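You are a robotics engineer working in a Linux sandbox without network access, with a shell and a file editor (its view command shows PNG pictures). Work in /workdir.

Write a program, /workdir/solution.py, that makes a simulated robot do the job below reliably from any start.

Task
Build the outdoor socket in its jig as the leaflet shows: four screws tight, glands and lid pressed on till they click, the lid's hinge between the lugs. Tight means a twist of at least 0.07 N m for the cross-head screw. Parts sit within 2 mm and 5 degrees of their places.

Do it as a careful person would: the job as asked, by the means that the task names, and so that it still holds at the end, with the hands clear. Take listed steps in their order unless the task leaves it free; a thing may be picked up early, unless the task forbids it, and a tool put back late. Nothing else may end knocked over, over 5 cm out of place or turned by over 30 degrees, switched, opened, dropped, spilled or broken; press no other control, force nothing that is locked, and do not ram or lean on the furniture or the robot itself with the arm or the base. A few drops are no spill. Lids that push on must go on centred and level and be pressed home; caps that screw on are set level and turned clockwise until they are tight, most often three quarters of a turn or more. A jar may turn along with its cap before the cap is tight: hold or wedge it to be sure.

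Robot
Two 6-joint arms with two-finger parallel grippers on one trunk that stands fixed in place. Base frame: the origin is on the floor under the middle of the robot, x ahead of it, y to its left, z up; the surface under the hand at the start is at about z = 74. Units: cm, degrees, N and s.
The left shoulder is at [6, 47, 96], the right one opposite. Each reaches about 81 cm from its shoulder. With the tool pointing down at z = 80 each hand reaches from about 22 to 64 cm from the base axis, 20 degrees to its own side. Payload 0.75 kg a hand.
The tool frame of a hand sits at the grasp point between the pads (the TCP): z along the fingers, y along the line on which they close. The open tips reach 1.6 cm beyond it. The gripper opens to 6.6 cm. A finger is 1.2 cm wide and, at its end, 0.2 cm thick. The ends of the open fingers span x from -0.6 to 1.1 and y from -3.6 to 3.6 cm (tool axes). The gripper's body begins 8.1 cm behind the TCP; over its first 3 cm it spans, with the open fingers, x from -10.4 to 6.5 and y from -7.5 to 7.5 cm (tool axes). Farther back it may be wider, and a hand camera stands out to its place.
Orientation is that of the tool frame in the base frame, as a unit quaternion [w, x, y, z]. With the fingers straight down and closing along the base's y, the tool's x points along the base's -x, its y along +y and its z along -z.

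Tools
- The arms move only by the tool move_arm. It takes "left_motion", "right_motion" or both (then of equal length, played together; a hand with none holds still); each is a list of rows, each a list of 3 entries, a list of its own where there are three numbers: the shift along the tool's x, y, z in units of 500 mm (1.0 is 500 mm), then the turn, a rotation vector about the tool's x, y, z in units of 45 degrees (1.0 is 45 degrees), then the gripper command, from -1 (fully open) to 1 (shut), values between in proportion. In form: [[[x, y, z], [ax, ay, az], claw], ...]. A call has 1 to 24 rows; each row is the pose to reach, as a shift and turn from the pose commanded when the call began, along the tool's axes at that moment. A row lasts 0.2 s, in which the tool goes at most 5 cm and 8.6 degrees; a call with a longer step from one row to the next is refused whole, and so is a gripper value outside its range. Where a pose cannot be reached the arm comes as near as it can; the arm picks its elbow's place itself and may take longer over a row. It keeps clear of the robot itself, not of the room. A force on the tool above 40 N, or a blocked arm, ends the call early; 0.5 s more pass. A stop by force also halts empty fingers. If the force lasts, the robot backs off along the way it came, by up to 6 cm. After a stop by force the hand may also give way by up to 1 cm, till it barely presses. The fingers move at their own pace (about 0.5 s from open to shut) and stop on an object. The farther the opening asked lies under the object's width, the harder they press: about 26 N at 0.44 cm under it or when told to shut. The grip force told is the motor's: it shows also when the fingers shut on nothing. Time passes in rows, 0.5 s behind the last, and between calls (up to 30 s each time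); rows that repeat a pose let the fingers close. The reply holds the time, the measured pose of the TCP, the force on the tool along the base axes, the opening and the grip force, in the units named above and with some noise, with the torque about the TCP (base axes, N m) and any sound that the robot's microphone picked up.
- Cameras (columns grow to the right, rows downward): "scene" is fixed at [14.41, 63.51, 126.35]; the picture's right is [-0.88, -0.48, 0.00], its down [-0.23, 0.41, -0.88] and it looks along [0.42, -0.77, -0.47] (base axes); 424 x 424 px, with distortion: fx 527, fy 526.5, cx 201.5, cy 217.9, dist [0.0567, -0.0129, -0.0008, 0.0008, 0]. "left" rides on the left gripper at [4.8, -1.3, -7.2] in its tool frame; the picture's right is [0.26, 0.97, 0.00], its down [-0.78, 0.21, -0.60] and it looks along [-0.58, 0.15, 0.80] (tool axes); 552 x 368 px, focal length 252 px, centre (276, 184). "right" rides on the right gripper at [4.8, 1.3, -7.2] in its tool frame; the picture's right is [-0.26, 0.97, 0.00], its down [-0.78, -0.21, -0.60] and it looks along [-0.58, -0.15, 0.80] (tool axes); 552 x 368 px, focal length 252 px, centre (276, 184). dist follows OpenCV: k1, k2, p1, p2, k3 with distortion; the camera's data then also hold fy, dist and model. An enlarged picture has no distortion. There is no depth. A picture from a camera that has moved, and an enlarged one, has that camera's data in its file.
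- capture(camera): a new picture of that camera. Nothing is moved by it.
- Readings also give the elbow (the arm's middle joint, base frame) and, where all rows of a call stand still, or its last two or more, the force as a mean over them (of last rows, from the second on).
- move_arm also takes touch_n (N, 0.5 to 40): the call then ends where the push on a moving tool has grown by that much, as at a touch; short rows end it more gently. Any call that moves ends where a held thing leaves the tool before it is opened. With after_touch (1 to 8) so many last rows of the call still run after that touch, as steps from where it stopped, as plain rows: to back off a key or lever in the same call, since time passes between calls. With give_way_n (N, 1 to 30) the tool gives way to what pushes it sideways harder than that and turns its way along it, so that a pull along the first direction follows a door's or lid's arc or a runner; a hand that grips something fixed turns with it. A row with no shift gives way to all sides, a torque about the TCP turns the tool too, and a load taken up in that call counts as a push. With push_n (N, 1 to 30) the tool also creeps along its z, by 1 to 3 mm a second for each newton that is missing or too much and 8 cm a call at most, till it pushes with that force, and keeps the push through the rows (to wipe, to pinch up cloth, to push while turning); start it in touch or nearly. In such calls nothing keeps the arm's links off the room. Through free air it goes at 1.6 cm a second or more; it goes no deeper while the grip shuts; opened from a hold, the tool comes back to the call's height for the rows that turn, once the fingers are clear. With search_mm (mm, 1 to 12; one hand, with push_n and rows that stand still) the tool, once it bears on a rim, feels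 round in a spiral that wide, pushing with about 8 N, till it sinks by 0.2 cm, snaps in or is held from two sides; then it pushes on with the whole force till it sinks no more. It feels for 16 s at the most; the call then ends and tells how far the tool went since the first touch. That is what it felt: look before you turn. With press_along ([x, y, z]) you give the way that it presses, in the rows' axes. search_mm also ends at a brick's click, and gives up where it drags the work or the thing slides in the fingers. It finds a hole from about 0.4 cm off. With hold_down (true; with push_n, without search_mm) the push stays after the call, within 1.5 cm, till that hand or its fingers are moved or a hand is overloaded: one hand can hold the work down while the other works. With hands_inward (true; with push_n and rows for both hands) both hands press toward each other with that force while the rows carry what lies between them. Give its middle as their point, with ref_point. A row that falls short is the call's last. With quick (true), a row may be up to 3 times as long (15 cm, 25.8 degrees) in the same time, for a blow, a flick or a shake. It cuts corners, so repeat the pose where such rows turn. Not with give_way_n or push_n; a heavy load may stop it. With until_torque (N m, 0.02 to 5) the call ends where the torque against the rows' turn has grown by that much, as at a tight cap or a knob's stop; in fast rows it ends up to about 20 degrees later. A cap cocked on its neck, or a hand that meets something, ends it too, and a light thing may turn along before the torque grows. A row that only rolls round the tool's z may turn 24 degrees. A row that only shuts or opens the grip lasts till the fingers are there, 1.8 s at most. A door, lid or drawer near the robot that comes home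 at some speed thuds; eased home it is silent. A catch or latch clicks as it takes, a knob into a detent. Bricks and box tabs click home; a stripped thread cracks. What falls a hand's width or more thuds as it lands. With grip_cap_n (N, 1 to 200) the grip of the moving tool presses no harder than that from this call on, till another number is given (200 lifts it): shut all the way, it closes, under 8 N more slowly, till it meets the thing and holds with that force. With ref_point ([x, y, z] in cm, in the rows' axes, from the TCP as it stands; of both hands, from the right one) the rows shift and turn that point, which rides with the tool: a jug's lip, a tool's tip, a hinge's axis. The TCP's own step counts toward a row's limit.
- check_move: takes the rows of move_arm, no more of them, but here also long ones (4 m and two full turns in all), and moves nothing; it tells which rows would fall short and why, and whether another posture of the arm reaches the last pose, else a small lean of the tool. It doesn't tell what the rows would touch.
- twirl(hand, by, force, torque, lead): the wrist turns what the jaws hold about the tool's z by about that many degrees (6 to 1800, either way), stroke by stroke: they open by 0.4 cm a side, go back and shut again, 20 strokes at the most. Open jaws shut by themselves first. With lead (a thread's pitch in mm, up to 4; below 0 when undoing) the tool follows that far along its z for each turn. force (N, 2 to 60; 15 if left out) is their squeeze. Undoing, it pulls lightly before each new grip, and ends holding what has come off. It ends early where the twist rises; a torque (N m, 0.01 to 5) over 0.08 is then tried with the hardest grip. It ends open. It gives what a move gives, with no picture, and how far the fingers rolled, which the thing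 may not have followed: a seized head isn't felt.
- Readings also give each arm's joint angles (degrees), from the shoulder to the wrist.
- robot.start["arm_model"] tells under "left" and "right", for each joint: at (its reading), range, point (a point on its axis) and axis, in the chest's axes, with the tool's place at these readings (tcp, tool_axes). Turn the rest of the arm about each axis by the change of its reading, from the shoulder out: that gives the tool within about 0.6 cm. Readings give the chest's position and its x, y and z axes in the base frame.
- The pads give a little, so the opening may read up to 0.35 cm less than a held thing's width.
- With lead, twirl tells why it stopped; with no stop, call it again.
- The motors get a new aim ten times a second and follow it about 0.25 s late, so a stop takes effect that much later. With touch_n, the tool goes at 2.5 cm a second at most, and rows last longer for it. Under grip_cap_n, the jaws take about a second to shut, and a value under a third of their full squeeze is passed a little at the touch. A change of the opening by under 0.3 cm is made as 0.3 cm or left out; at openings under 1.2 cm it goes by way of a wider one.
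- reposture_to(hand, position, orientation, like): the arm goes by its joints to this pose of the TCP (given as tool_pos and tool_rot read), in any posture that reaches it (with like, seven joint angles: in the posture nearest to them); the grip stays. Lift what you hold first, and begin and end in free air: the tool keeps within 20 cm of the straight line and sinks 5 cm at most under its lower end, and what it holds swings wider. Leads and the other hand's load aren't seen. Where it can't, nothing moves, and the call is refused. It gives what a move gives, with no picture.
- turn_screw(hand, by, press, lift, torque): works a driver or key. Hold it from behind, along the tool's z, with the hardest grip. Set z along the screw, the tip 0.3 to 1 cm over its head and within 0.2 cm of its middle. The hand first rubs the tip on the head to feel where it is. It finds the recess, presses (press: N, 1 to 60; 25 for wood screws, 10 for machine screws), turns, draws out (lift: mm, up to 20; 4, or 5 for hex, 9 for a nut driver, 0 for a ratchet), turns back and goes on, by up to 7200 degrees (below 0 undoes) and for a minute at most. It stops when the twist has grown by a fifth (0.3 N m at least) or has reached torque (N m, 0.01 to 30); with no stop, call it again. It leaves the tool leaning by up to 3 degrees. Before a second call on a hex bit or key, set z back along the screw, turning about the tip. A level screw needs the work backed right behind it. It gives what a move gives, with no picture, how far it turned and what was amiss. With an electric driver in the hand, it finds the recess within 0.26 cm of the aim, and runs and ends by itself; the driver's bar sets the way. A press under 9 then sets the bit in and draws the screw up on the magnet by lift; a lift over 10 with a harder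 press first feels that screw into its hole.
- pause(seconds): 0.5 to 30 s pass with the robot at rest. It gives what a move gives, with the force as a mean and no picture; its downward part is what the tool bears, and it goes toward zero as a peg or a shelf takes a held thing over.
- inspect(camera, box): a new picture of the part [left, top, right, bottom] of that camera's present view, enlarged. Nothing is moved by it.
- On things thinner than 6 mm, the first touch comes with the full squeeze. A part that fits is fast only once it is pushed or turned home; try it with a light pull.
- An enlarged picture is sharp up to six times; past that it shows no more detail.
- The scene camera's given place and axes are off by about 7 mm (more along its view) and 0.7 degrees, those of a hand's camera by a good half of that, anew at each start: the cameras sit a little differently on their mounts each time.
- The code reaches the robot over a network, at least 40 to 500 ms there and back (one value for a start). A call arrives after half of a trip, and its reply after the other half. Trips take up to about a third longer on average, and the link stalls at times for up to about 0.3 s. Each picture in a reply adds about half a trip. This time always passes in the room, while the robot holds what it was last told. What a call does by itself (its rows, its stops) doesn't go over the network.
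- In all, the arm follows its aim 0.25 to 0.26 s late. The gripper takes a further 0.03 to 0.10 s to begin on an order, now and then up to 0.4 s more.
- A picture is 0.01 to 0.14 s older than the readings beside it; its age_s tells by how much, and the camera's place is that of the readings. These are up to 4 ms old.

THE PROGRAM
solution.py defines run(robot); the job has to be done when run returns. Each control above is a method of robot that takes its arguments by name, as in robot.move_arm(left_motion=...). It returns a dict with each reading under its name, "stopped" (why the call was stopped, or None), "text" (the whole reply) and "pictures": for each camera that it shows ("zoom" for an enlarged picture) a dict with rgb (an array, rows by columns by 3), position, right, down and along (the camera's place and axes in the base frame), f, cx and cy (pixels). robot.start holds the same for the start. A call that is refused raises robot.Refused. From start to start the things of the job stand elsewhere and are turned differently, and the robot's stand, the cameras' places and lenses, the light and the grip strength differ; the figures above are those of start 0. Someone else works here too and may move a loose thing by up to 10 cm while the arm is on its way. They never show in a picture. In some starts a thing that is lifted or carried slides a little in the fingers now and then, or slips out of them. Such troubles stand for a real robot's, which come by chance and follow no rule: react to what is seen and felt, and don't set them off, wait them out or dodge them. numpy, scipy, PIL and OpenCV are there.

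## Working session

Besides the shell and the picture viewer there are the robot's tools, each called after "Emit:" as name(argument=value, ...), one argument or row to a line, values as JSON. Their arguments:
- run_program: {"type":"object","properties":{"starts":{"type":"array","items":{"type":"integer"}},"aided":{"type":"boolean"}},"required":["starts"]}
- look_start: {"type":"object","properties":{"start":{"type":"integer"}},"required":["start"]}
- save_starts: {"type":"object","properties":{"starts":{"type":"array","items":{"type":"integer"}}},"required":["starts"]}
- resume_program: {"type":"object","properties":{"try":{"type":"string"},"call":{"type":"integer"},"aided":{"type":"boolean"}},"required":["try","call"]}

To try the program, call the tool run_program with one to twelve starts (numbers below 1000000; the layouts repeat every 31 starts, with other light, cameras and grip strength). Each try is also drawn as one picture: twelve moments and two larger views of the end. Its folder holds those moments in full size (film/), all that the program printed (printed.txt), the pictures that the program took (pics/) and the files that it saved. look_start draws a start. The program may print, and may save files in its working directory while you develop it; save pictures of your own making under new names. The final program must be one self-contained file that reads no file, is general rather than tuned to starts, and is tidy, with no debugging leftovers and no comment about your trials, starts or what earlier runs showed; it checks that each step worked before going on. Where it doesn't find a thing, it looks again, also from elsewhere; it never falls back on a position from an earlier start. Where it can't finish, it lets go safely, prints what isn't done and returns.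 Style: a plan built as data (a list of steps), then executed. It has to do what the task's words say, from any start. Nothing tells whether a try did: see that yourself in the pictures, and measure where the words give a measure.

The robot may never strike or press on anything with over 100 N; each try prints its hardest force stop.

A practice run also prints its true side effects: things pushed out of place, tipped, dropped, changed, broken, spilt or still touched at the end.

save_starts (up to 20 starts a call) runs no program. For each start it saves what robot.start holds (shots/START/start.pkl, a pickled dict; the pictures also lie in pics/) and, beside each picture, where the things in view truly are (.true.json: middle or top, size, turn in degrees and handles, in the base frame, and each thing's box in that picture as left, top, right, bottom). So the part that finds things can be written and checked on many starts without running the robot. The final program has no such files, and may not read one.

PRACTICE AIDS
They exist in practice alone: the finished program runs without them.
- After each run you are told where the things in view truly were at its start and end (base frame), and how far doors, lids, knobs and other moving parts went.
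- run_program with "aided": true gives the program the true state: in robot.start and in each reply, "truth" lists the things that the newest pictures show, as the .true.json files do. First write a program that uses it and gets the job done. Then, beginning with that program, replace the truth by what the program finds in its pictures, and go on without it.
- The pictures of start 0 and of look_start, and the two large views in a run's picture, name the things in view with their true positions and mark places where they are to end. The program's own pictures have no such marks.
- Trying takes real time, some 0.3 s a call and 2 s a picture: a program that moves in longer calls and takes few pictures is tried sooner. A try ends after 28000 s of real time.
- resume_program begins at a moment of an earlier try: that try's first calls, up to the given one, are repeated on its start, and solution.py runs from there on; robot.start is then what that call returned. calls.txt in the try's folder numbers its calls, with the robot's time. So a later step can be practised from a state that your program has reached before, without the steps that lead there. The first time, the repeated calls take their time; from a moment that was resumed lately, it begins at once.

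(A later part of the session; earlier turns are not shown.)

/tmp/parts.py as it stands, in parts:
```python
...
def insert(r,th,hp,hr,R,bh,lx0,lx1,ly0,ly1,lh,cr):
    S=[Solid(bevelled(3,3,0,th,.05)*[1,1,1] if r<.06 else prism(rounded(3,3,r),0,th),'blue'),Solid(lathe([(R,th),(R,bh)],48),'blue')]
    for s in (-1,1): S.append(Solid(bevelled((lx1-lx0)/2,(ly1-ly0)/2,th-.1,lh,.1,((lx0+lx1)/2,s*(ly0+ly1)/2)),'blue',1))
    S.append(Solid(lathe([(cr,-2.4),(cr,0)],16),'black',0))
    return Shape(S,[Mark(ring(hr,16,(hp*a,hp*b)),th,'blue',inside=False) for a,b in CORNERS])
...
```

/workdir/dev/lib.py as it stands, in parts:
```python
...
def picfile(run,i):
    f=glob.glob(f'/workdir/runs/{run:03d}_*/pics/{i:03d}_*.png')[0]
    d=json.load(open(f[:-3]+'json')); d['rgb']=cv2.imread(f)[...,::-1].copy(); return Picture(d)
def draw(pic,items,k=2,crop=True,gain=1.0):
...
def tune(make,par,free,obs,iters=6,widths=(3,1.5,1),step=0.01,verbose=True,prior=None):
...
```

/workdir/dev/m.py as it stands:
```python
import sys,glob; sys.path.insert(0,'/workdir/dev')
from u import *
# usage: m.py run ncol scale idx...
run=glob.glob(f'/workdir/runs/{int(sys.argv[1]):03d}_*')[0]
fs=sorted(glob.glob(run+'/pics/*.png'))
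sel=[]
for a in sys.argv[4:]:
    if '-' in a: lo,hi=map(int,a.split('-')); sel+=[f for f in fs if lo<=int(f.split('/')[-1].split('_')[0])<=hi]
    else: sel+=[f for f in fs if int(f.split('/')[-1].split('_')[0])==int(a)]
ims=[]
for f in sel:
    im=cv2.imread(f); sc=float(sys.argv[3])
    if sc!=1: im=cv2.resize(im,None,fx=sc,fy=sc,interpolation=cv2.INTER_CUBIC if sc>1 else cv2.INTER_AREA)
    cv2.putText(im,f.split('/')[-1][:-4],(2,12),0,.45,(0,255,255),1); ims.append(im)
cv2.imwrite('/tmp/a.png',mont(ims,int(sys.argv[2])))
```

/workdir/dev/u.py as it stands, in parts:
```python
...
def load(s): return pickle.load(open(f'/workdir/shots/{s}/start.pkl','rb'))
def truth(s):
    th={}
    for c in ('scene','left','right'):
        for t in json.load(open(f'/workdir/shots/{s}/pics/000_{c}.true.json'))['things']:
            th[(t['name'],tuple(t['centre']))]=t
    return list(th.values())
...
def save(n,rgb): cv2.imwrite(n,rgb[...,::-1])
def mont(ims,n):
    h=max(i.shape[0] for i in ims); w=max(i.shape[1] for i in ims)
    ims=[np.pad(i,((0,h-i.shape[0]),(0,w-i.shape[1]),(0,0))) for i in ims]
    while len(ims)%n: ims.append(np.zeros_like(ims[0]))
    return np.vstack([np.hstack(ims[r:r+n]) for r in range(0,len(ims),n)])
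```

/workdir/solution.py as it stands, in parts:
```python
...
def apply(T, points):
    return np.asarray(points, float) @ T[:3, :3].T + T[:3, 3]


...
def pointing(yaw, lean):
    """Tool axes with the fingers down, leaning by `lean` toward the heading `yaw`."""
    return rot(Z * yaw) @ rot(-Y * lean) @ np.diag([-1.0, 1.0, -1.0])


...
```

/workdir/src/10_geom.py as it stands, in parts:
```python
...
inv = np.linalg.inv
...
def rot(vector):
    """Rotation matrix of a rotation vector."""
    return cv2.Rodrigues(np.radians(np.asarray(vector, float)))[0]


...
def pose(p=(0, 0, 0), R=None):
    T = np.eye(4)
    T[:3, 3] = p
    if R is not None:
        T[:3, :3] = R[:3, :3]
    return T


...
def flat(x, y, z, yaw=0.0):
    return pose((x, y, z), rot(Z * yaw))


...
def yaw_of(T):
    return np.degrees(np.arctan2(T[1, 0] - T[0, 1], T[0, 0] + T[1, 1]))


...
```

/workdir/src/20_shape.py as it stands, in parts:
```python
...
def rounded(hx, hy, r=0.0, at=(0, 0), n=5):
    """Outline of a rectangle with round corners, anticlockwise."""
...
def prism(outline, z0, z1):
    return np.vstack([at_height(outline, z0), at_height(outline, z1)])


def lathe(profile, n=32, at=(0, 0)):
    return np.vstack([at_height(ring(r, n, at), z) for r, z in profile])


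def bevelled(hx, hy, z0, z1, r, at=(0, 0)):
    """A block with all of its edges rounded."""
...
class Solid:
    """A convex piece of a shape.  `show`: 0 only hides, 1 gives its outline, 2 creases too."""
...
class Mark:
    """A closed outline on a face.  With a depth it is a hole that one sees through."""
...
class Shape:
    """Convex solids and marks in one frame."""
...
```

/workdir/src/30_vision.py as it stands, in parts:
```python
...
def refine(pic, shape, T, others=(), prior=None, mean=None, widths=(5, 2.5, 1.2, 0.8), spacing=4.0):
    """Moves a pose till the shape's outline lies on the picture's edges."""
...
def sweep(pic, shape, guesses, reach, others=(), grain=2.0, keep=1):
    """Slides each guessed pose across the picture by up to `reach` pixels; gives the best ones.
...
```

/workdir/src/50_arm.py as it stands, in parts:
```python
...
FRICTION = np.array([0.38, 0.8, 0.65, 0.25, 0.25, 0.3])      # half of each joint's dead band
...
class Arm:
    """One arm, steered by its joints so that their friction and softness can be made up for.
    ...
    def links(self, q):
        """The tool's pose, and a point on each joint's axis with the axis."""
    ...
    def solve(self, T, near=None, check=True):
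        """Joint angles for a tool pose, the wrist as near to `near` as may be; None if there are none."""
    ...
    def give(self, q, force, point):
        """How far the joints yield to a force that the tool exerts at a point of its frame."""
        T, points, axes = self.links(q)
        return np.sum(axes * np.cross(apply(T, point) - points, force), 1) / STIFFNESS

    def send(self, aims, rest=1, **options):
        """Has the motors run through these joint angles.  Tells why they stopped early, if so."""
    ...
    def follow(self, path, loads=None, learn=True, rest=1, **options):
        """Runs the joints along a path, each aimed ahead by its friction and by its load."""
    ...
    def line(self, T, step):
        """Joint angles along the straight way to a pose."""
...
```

Emit:
run_program(
  starts=[0],
)

```text
start 0: the program ran to its end; ended at 156 s after 99 calls; force stops 0; side effects: none; picture: runs/013_start0/film.png
truly, at the start (base frame, cm): large socket box middle [32.4, -10.4, 76.5], turned 174.0 degrees; terminal strip middle [47.1, 7.4, 74.7], turned 89.0 degrees; large gasket middle [38.7, 15.2, 75.4], turned -66.0 degrees; large socket insert middle [61.3, -7.1, 76.2], turned -1.0 degrees; large cable gland middle [45.4, -25.1, 75.5], turned 67.0 degrees; large cable gland middle [42.5, -31.7, 75.5], turned 67.0 degrees; cross-head screw middle [42.2, -21.8, 75.2], turned 67.0 degrees; cross-head screw middle [40.8, -25.1, 75.2], turned 67.0 degrees; cross-head screw middle [39.4, -28.4, 75.2], turned 67.0 degrees; cross-head screw middle [37.9, -31.7, 75.2], turned 67.0 degrees; large socket lid middle [54.3, 13.6, 74.6], turned -57.0 degrees; gasket rest middle [38.7, 15.2, 74.6], turned -66.0 degrees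; electric cross screwdriver middle [60.5, -20.0, 89.9], turned -97.0 degrees; cross screwdriver middle [59.6, -28.3, 84.1], turned -97.0 degrees; screw stand middle [42.1, -27.7, 74.6], turned -113.0 degrees; way bar (green end pushed in: it drives in; red: o middle [60.0, -19.9, 84.8], slid to 0.5 (shut -0.5, open 0.5)
truly, at the end (base frame, cm): large socket box middle [32.4, -10.4, 76.5], turned 174.0 degrees; terminal strip middle [47.1, 7.4, 74.7], turned 89.0 degrees; large gasket middle [38.7, 15.2, 75.4], turned -66.0 degrees; large socket insert middle [61.3, -7.1, 76.2], turned -1.0 degrees; large cable gland middle [45.4, -25.1, 75.5], turned 67.0 degrees; large cable gland middle [42.5, -31.7, 75.5], turned 67.0 degrees; cross-head screw middle [40.8, -25.1, 75.2], turned 67.0 degrees; cross-head screw middle [39.4, -28.4, 75.2], turned 67.0 degrees; large socket lid middle [54.3, 13.6, 74.6], turned -57.0 degrees; electric cross screwdriver middle [60.6, -20.1, 89.9], turned -97.0 degrees; electric cross screwdriver shaft middle [60.6, -20.0, 79.5], turned to -0.0 degrees (shut 0.0, open 360.0); cross screwdriver middle [59.6, -28.3, 84.1], turned -97.0 degrees; tool block middle [60.1, -24.2, 77.5], turned -97.0 degrees; screw stand middle [42.1, -27.7, 74.6], turned -113.0 degrees; outdoor socket leaflet middle [79.2, -4.0, 87.3], turned -84.0 degrees; gasket rest middle [38.7, 15.2, 74.6], turned -66.0 degrees
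truly, parts that move: way bar (green end pushed in: it drives in; red: o slides from -5 (shut) to 5 (open) mm: 5 at the start, 5 to 5 on the way, 5 at the end; electric cross screwdriver shaft turns from 0 (shut) to 360 (open) degrees: -0 at the start, -0 to -0 on the way, -0 at the end
[38.3  -0.42 75.61] [ -8.3 -13.9  15.2]
[  7.29  -5.76 -16.19] [38.3  -0.43 75.65] [-3.4 10.8  9.5] None
[ -5.58  -1.48 -15.26] [38.27 -0.56 75.64] [8.6 7.9 9.4] None
[ -6.24   2.01 -16.26] [38.21 -0.6  75.61] [9.  5.6 9. ] None
[  0.18   4.09 -16.15] [38.17 -0.67 75.63] [ 1.7 -1.8 11.1] None
[ -6.1    1.8  -12.38] [38.06 -0.73 75.62] [5.7 2.  8.5] None
[ 1.46  3.52 -8.39] [38.05 -0.7  75.62] [-0.2  1.1  2.3] None
[ -6.13  -1.98 -19.06] [38.08 -0.74 75.63] [ 6.1  5.3 14. ] None
[  0.59  -4.09 -13.47] [38.05 -0.72 75.64] [-0.5  4.7 10.7] None
[  5.91   3.94 -17.38] [38.05 -0.7  75.63] [-5.5 -1.  12.4] None
[ 52.43 -16.29  75.82] [-7.7 -4.9  9.5]
[  1.95   8.42 -20.15] [ 52.44 -16.33  75.81] [ -4.5 -11.1  15.6] None
[ -2.31  -4.8  -23.44] [ 52.43 -16.34  75.83] [ 1.8  3.9 16.2] None
[ -1.35   5.71 -12.94] [ 52.41 -16.31  75.8 ] [ 0.1 -5.6  9.9] None
[ -1.14  -5.81 -19.97] [ 52.55 -16.16  75.8 ] [ 3.5  6.7 13.3] None
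[ -1.94  -0.35 -15.15] [ 52.56 -16.22  75.82] [3.3 0.1 7. ] None
[ 4.26  0.37 -9.2 ] [ 52.5  -16.18  75.79] [-3.5 -1.7  5.1] None
[ -4.36  -7.13 -19.48] [ 52.57 -16.27  75.84] [ 7.5  7.5 12.4] None
[-1.38 -4.02 -9.89] [ 52.45 -16.3   75.81] [-0.5  2.1  6.7] None
[ -6.8   -5.93 -14.17] [ 52.45 -16.32  75.81] [ 3.3  3.6 11.6] None
```

```bash
cd /workdir; export OMP_NUM_THREADS=1 OPENBLAS_NUM_THREADS=1; cat > /tmp/a.py <<'E'
import sys; sys.path.insert(0,'/workdir/dev')
from lib import *
class Rb: pass
rb=Rb(); rb.start=load(0); A=Arm(rb,'right')
D=pickle.load(open(f'/workdir/runs/013_start0/log.pkl','rb'))
np.set_printoptions(precision=2)
for d in (D[:45],D[45:]):
    E=[];Tq=[]
    for tag,T,aim,F,j,M in d:
        q=j[[0,1,3,4,5,6]]-(0,78.69,11.31,0,0,0)
        _,pts,ax=A.links(q)
        Tq.append(-np.sum(ax*(np.cross(T[:3,3]-pts,F)+M*100),1)); E.append(aim-q)
    E=np.array(E);Tq=np.array(Tq)
    for j in range(6):
        a,b=np.polyfit(Tq[:,j],E[:,j],1); print(j,'K %.0f off %.2f corr %.2f resid %.2f sdT %.0f'%(1/a,b,np.corrcoef(E[:,j],Tq[:,j])[0,1],np.std(E[:,j]-a*Tq[:,j]),Tq[:,j].std()))
E
python3 /tmp/a.py
```

```text
0 K 125 off 0.15 corr 0.99 resid 0.24 sdT 204
1 K 413 off -0.66 corr 0.94 resid 0.22 sdT 239
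2 K 352 off 0.24 corr 0.90 resid 0.25 sdT 183
3 K 100 off 0.25 corr 0.96 resid 0.17 sdT 55
4 K 230 off -0.29 corr 0.85 resid 0.21 sdT 78
5 K -85 off -0.02 corr -0.22 resid 0.20 sdT 4
0 K 122 off 0.15 corr 0.99 resid 0.24 sdT 232
1 K 425 off -0.55 corr 0.95 resid 0.18 sdT 245
2 K 414 off 0.39 corr 0.91 resid 0.23 sdT 209
3 K 99 off -0.32 corr 0.98 resid 0.14 sdT 62
4 K 194 off -0.22 corr 0.95 resid 0.17 sdT 104
5 K 89 off 0.27 corr 0.43 resid 0.13 sdT 5
```

```bash
cd /workdir; export OMP_NUM_THREADS=1 OPENBLAS_NUM_THREADS=1; cat > /tmp/a.py <<'E'
import sys; sys.path.insert(0,'/workdir/dev')
from lib import *
for t in truth(15):
    if 'driver' in t['name'] or 'bar' in t['name'] or 'stand' in t['name']: print(t)
def mk(hx=2.1,hy=2.1,r=.5,z0=9.8,z1=20.8,n0=7.4,n1=8.2,rn=1.4,rt=.7,pw=1.1,p0=11,p1=18,bz=9.0,bl=2.6,bw=.35,bh=.45,rs=.3):
    marks=[Mark(rounded(pw,(p1-p0)/2),hy,'black',pose(Z*(p0+p1)/2,rot(X*90*s))) for s in (-1,1)]
    return Shape([Solid(bevelled(hx,hy,z0,z1,r),'blue',1),Solid(lathe([(rt,n0),(rn,n1),(rn,z0)],24),'black',1),
       Solid(prism(rounded((bl)/2,bw,0,(-bl/2,0)),bz-bh,bz+bh),'red',1),Solid(lathe([(rs,5.2),(rs,n0)],12),'steel',1)],marks)
obs=[];ims=[]
for run,i,yaw in ((7,37,(30,50,70)),(6,58,(-10,0,10))):
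    pic=picfile(run,i); t=[t for t in truth(15) if t['name']=='electric cross screwdriver'][0]
    sh=mk(); y0=t['turn_deg']+90 if 'turn_deg' in t else 0
    G=[inv(pic.T)@flat(*t['centre'][:2],75.8,a) for a in range(-60,61,10)]
    f=sweep(pic,sh,G,80)[0]; f=refine(pic,sh,f.T,widths=(12,8,5,3,2)); print(f.score,(pic.T@f.T)[:3,3],yaw_of(pic.T@f.T))
    obs.append([pic,f.T,()])
par=dict(hx=2.1,hy=2.1,r=.5,z0=9.8,z1=20.8,n0=7.4,n1=8.2,rn=1.4,rt=.7,pw=1.1,p0=11,p1=18,bz=9.0,bl=2.6,bw=.35,bh=.45,rs=.3)
par=tune(mk,par,'hx hy r n0 n1 rn rt pw p0 p1 bz bl bw bh rs'.split(),obs,iters=16,widths=(8,5,3,1.5))
save('/tmp/a.png',mont([draw(o[0],[(mk(**par),o[1])],3) for o in obs],2))
for o in obs: print((o[0].T@o[1])[:3,3])
E
python3 /tmp/a.py
```

```text
{'name': 'electric cross screwdriver', 'centre': [58.1, -29.1, 89.9], 'size': [4.2, 4.2, 13.4], 'yaw': -89.0, 'tilt': 0, 'foot_top_z': [83.2, 96.6], 'box': [359, 189, 437, 301]}
{'name': 'cross screwdriver', 'centre': [58.4, -37.5, 84.1], 'size': [3.2, 2.8, 19.0], 'yaw': -89.0, 'tilt': 1, 'foot_top_z': [74.6, 93.6], 'box': [298, 194, 329, 278]}
{'name': 'way bar (green end pushed in: it drives in; red: o', 'centre': [57.6, -29.1, 84.8], 'moves': 'slides', 'axis': [-1.0, -0.03, -0.01], 'now': 0.5, 'shut_open': [-0.5, 0.5], 'box': [368, 179, 378, 196]}
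{'name': 'screw stand', 'centre': [38.2, -32.4, 74.6], 'size': [17.0, 9.0, 1.3], 'yaw': -123.0, 'tilt': 0, 'foot_top_z': [74.0, 75.3], 'box': [231, 0, 402, 85]}
{'name': 'electric cross screwdriver shaft', 'centre': [58.1, -29.1, 79.5], 'moves': 'turns', 'axis': [-0.01, 0.0, 1.0], 'pivot': [58.2, -29.1, 74.6], 'now': -0.0, 'shut_open': [0.0, 360.0], 'box': [363, 181, 369, 190]}
0.720797176181617 [ 58.605 -28.923  75.681] 44.393961207200086
0.7885929087266338 [ 58.255 -28.771  75.498] 0.7379395254899584Traceback (most recent call last):
  File "/tmp/a.py", line 17, in <module>
    par=tune(mk,par,'hx hy r n0 n1 rn rt pw p0 p1 bz bl bw bh rs'.split(),obs,iters=16,widths=(8,5,3,1.5))
  File "/workdir/dev/lib.py", line 29, in tune
    sh=make(**par); H=np.eye(len(free))/0.3**2; b=np.zeros(len(free))
  File "/tmp/a.py", line 8, in mk
    Solid(prism(rounded((bl)/2,bw,0,(-bl/2,0)),bz-bh,bz+bh),'red',1),Solid(lathe([(rs,5.2),(rs,n0)],12),'steel',1)],marks)
                                                                     ~~~~~^^^^^^^^^^^^^^^^^^^^^^^^^^^^^^^^^^^^^^^^
  File "/workdir/src/20_shape.py", line 55, in __init__
    hull = ConvexHull(points)
  File "scipy/spatial/_qhull.pyx", line 2492, in scipy.spatial._qhull.ConvexHull.__init__
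  File "scipy/spatial/_qhull.pyx", line 356, in scipy.spatial._qhull._Qhull.__init__
scipy.spatial._qhull.QhullError: QH6013 qhull input error: input is less than 3-dimensional since all points have the same x coordinate    0

While executing:  | qhull i Qt
Options selected for Qhull 2020.2.r 2020/08/31:
  run-id 989685792  incidence  Qtriangulate  _pre-merge  _zero-centrum
  _max-width 2.2  Error-roundoff 6.6e-15  _one-merge 4.6e-14
  _near-inside 2.3e-13  Visible-distance 1.3e-14  U-max-coplanar 1.3e-14
  Width-outside 2.6e-14  _wide-facet 7.9e-14  _maxoutside 5.3e-14
```

```bash
cd /workdir; export OMP_NUM_THREADS=1 OPENBLAS_NUM_THREADS=1; cat > /tmp/a.py <<'E'
import sys; sys.path.insert(0,'/workdir/dev')
from lib import *
par=dict(hx=2.1,hy=2.1,r=.5,z0=11.5,z1=22,n0=8.6,n1=9.4,rn=1.4,rt=.7,pw=1.1,p0=12.5,p1=19,bz=10.2,bl=2.6,bw=.35,bh=.45)
def mk(hx,hy,r,z0,z1,n0,n1,rn,rt,pw,p0,p1,bz,bl,bw,bh):
    marks=[Mark(rounded(pw,(p1-p0)/2),hy,'black',pose(Z*(p0+p1)/2,rot(X*90*s))) for s in (-1,1)]
    return Shape([Solid(bevelled(hx,hy,z0,z1,r),'blue',1),Solid(lathe([(rt,n0),(rn,n1),(rn,z0)],24),'black',1),
       Solid(prism(rounded((bl)/2,bw,0,(-bl/2,0)),bz-bh,bz+bh),'red',1)],marks)
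obs=[];ims=[]
for run,i,yaw in ((7,37,(30,50,70)),(6,58,(-10,0,10))):
    pic=picfile(run,i); t=[t for t in truth(15) if t['name']=='electric cross screwdriver'][0]
    sh=mk(**par)
    G=[inv(pic.T)@flat(*t['centre'][:2],74.6,a) for a in range(-60,61,10)]
    f=sweep(pic,sh,G,80)[0]; f=refine(pic,sh,f.T,widths=(12,8,5,3,2)); print(f.score,(pic.T@f.T)[:3,3],yaw_of(pic.T@f.T))
    obs.append([pic,f.T,()])
par=tune(mk,par,'r z0 n1 rn rt pw p0 p1 bz bl bw bh hx'.split(),obs,iters=16,widths=(8,5,3,1.5))
save('/tmp/a.png',mont([draw(o[0],[(mk(**par),o[1])],3) for o in obs],2))
for o in obs: print((o[0].T@o[1])[:3,3])
E
python3 /tmp/a.py
```

```text
0.8313328110884225 [ 57.902 -28.878  74.583] 44.74210326948017
0.95899717238898 [ 58.472 -28.709  74.92 ] 0.8650196156427736
{'hx': 2.074, 'hy': 2.1, 'r': 0.754, 'z0': 11.369, 'z1': 22, 'n0': 8.6, 'n1': 9.679, 'rn': 1.374, 'rt': 0.085, 'pw': 1.517, 'p0': 12.817, 'p1': 18.994, 'bz': 10.6, 'bl': 3.064, 'bw': 0.371, 'bh': 0.392} 
 sd [0.025 0.046 0.066 0.018 0.132 0.02  0.05  0.04  0.05  0.033 0.014 0.015 0.007] 
 scores [0.98 1.  ]
[ 57.069 -28.815  74.804]
[ 57.88  -28.58   75.124]
```

View /tmp/a.png

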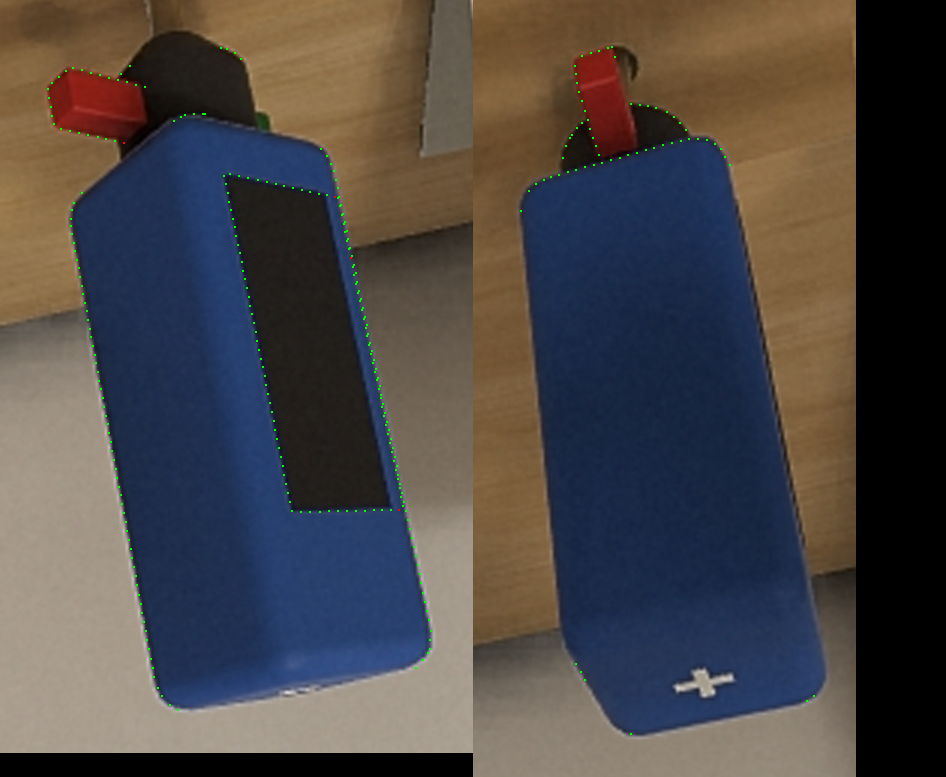

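```bash
cd /workdir
sed -i 's/^STIFFNESS = .*/STIFFNESS = np.array([125.0, 440, 390, 100, 200, 60])        # N cm per degree/' src/50_arm.py
cat > dev/e1.py <<'E'
np.set_printoptions(suppress=True,linewidth=200,precision=2)
def run(robot):
    L=Arm(robot,'left'); R=Arm(robot,'right')
    R.bias[:]=(0,.6,-.3,0,.4,0)
    def go(T,step=1.5,**k): return R.follow(R.line(T,step),learn=False,**k)
    def extra(): return [l for l in R.reply['text'].split('\n') if not l.startswith(('left_','right_','chest','clock','right joints'))]
    L.follow([L.solve(pose((30,28,104),pointing(-30,0)))])
    O=pointing(-7,80)@rot(Z*180); z=O[:,2]; P=np.array([60.55,-20,74.6+16.5])
    T=pose(P-z*12+Z*6,O); q=R.solve(T); print(q,R.solve(pose(P,O),q)); 
    R.follow([R.solve(pose((36,-24,112),pointing(0,40))),q],rest=2,learn=False)
    go(pose(P-z*5,O)); robot.capture(camera='right')
    go(pose(P+z*0.3,O),1); robot.capture(camera='right'); R.claw=1; R.send([R.aim]*5); print(R.width,R.T[:3,3],R.force); robot.capture(camera='right')
    q=R.q.copy(); tip=apply(inv(R.T),P-Z*16.5)
    for f in (4,8,12,16,20,25,0):
        d=R.give(q,-Z*f,tip)
        s=R.send([q-R.bias+d+np.sign(d)*FRICTION*.7],rest=8); print(f,R.T[:3,3],R.force,s,extra())
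    go(pose(P+Z*9,O),.5); print(R.T[:3,3],R.force,R.width,extra(),R.q-R.aim); robot.capture(camera='right')
    robot.inspect(camera='right',box=[180,250,360,368])
    go(pose((46,-24,100),O)); go(pose((44,-24,96),O)); robot.capture(camera='right')
    robot.inspect(camera='right',box=[180,250,360,368])
    L.follow([L.solve(pose((40,-2,88),pointing(-80,60)))],learn=False); robot.capture(camera='left')
E
cat src/[1-5]*.py dev/e1.py > solution.py
```

```text
(no output)
```

Emit:
run_program(
  starts=[0],
)

```text
start 0: the program ran to its end; ended at 50 s after 26 calls; force stops 0; side effects: os rack power is still touched; picture: runs/014_start0/film.png
truly, at the start (base frame, cm): large socket box middle [32.4, -10.4, 76.5], turned 174.0 degrees; terminal strip middle [47.1, 7.4, 74.7], turned 89.0 degrees; large gasket middle [38.7, 15.2, 75.4], turned -66.0 degrees; large socket insert middle [61.3, -7.1, 76.2], turned -1.0 degrees; large cable gland middle [45.4, -25.1, 75.5], turned 67.0 degrees; large cable gland middle [42.5, -31.7, 75.5], turned 67.0 degrees; cross-head screw middle [42.2, -21.8, 75.2], turned 67.0 degrees; cross-head screw middle [40.8, -25.1, 75.2], turned 67.0 degrees; cross-head screw middle [39.4, -28.4, 75.2], turned 67.0 degrees; cross-head screw middle [37.9, -31.7, 75.2], turned 67.0 degrees; large socket lid middle [54.3, 13.6, 74.6], turned -57.0 degrees; gasket rest middle [38.7, 15.2, 74.6], turned -66.0 degrees; electric cross screwdriver middle [60.5, -20.0, 89.9], turned -97.0 degrees; cross screwdriver middle [59.6, -28.3, 84.1], turned -97.0 degrees; screw stand middle [42.1, -27.7, 74.6], turned -113.0 degrees; way bar (green end pushed in: it drives in; red: o middle [60.0, -19.9, 84.8], slid to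 0.5 (shut -0.5, open 0.5)
truly, at the end (base frame, cm): large socket box middle [32.4, -10.4, 76.5], turned 174.0 degrees; terminal strip middle [47.1, 7.4, 74.7], turned 89.0 degrees; large gasket middle [38.7, 15.2, 75.4], turned -66.0 degrees; large socket insert middle [61.3, -7.1, 76.2], turned -1.0 degrees; large cable gland middle [45.4, -25.1, 75.5], turned 67.0 degrees; large cable gland middle [42.5, -31.7, 75.5], turned 67.0 degrees; cross-head screw middle [42.2, -21.8, 75.2], turned 67.0 degrees; cross-head screw middle [40.8, -25.1, 75.2], turned 67.0 degrees; cross-head screw middle [39.4, -28.4, 75.2], turned 67.0 degrees; cross-head screw middle [37.9, -31.7, 75.2], turned 67.0 degrees; large socket lid middle [54.3, 13.6, 74.6], turned -57.0 degrees; electric cross screwdriver middle [43.2, -24.5, 94.4], turned -98.0 degrees; way bar (green end pushed in: it drives in; red: o middle [42.7, -24.4, 89.3], slid to 0.5 (shut -0.5, open 0.5); electric cross screwdriver shaft middle [43.3, -24.4, 84.0], turned to -11735.7 degrees (shut 0.0, open 360.0); cross screwdriver middle [59.2, -28.6, 84.1], turned -95.0 degrees; screw stand middle [42.1, -27.7, 74.6], turned -113.0 degrees
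truly, parts that move: way bar (green end pushed in: it drives in; red: o slides from -5 (shut) to 5 (open) mm: 5 at the start, 5 to 5 on the way, 5 at the end; electric cross screwdriver shaft turns from 0 (shut) to 360 (open) degrees: -0 at the start, -11735.7 to 0.1 on the way, -11735.7 at the end
[  52.94  -58.76   99.27 -102.46   60.8   -48.93] [  40.02  -38.68   81.87 -114.8    52.53  -42.23]
4.18 [ 60.96 -19.85  90.85] [-2.2 -0.9  1.2]
4 [ 61.07 -19.92  90.85] [2.  1.4 9.5] None []
8 [ 61.08 -19.93  90.85] [ 0.9  1.7 10.2] None []
12 [ 60.97 -19.95  90.86] [ 1.6 -1.  14.2] None []
16 [ 60.92 -19.96  90.86] [ 2.1  0.5 18.3] None []
20 [ 60.94 -19.99  90.86] [ 2.4  1.3 20.6] None []
25 [ 60.93 -19.99  90.85] [ 1.2  1.  29.3] None []
0 [ 60.91 -19.84  90.85] [-0.5 -0.3 -0.5] None []
[ 60.47 -19.86  99.09] [ 0.6  0.6 -4.1] 4.18 [] [-0.44  1.8   0.66  0.52 -0.53 -0.07]
```

```bash
cd /workdir; python3 dev/m.py 14 3 0.9 1-99; cat runs/014_start0/calls.txt | tr '\n' ';'
```

```text
1 2.0 s move_arm;2 6.8 s move_arm;3 9.9 s move_arm;4 12.3 s move_arm;5 12.4 s capture;6 14.7 s move_arm;7 14.8 s capture;8 16.9 s move_arm;9 17.0 s capture;10 19.5 s move_arm;11 21.9 s move_arm;12 24.3 s move_arm;13 26.8 s move_arm;14 29.2 s move_arm;15 31.6 s move_arm;16 34.2 s move_arm;17 39.1 s move_arm;18 39.2 s capture;19 39.4 s inspect;20 42.6 s move_arm;21 44.3 s move_arm;22 44.4 s capture;23 44.5 s inspect;24 49.4 s move_arm;25 50.3 s move_arm;26 50.4 s capture;
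```

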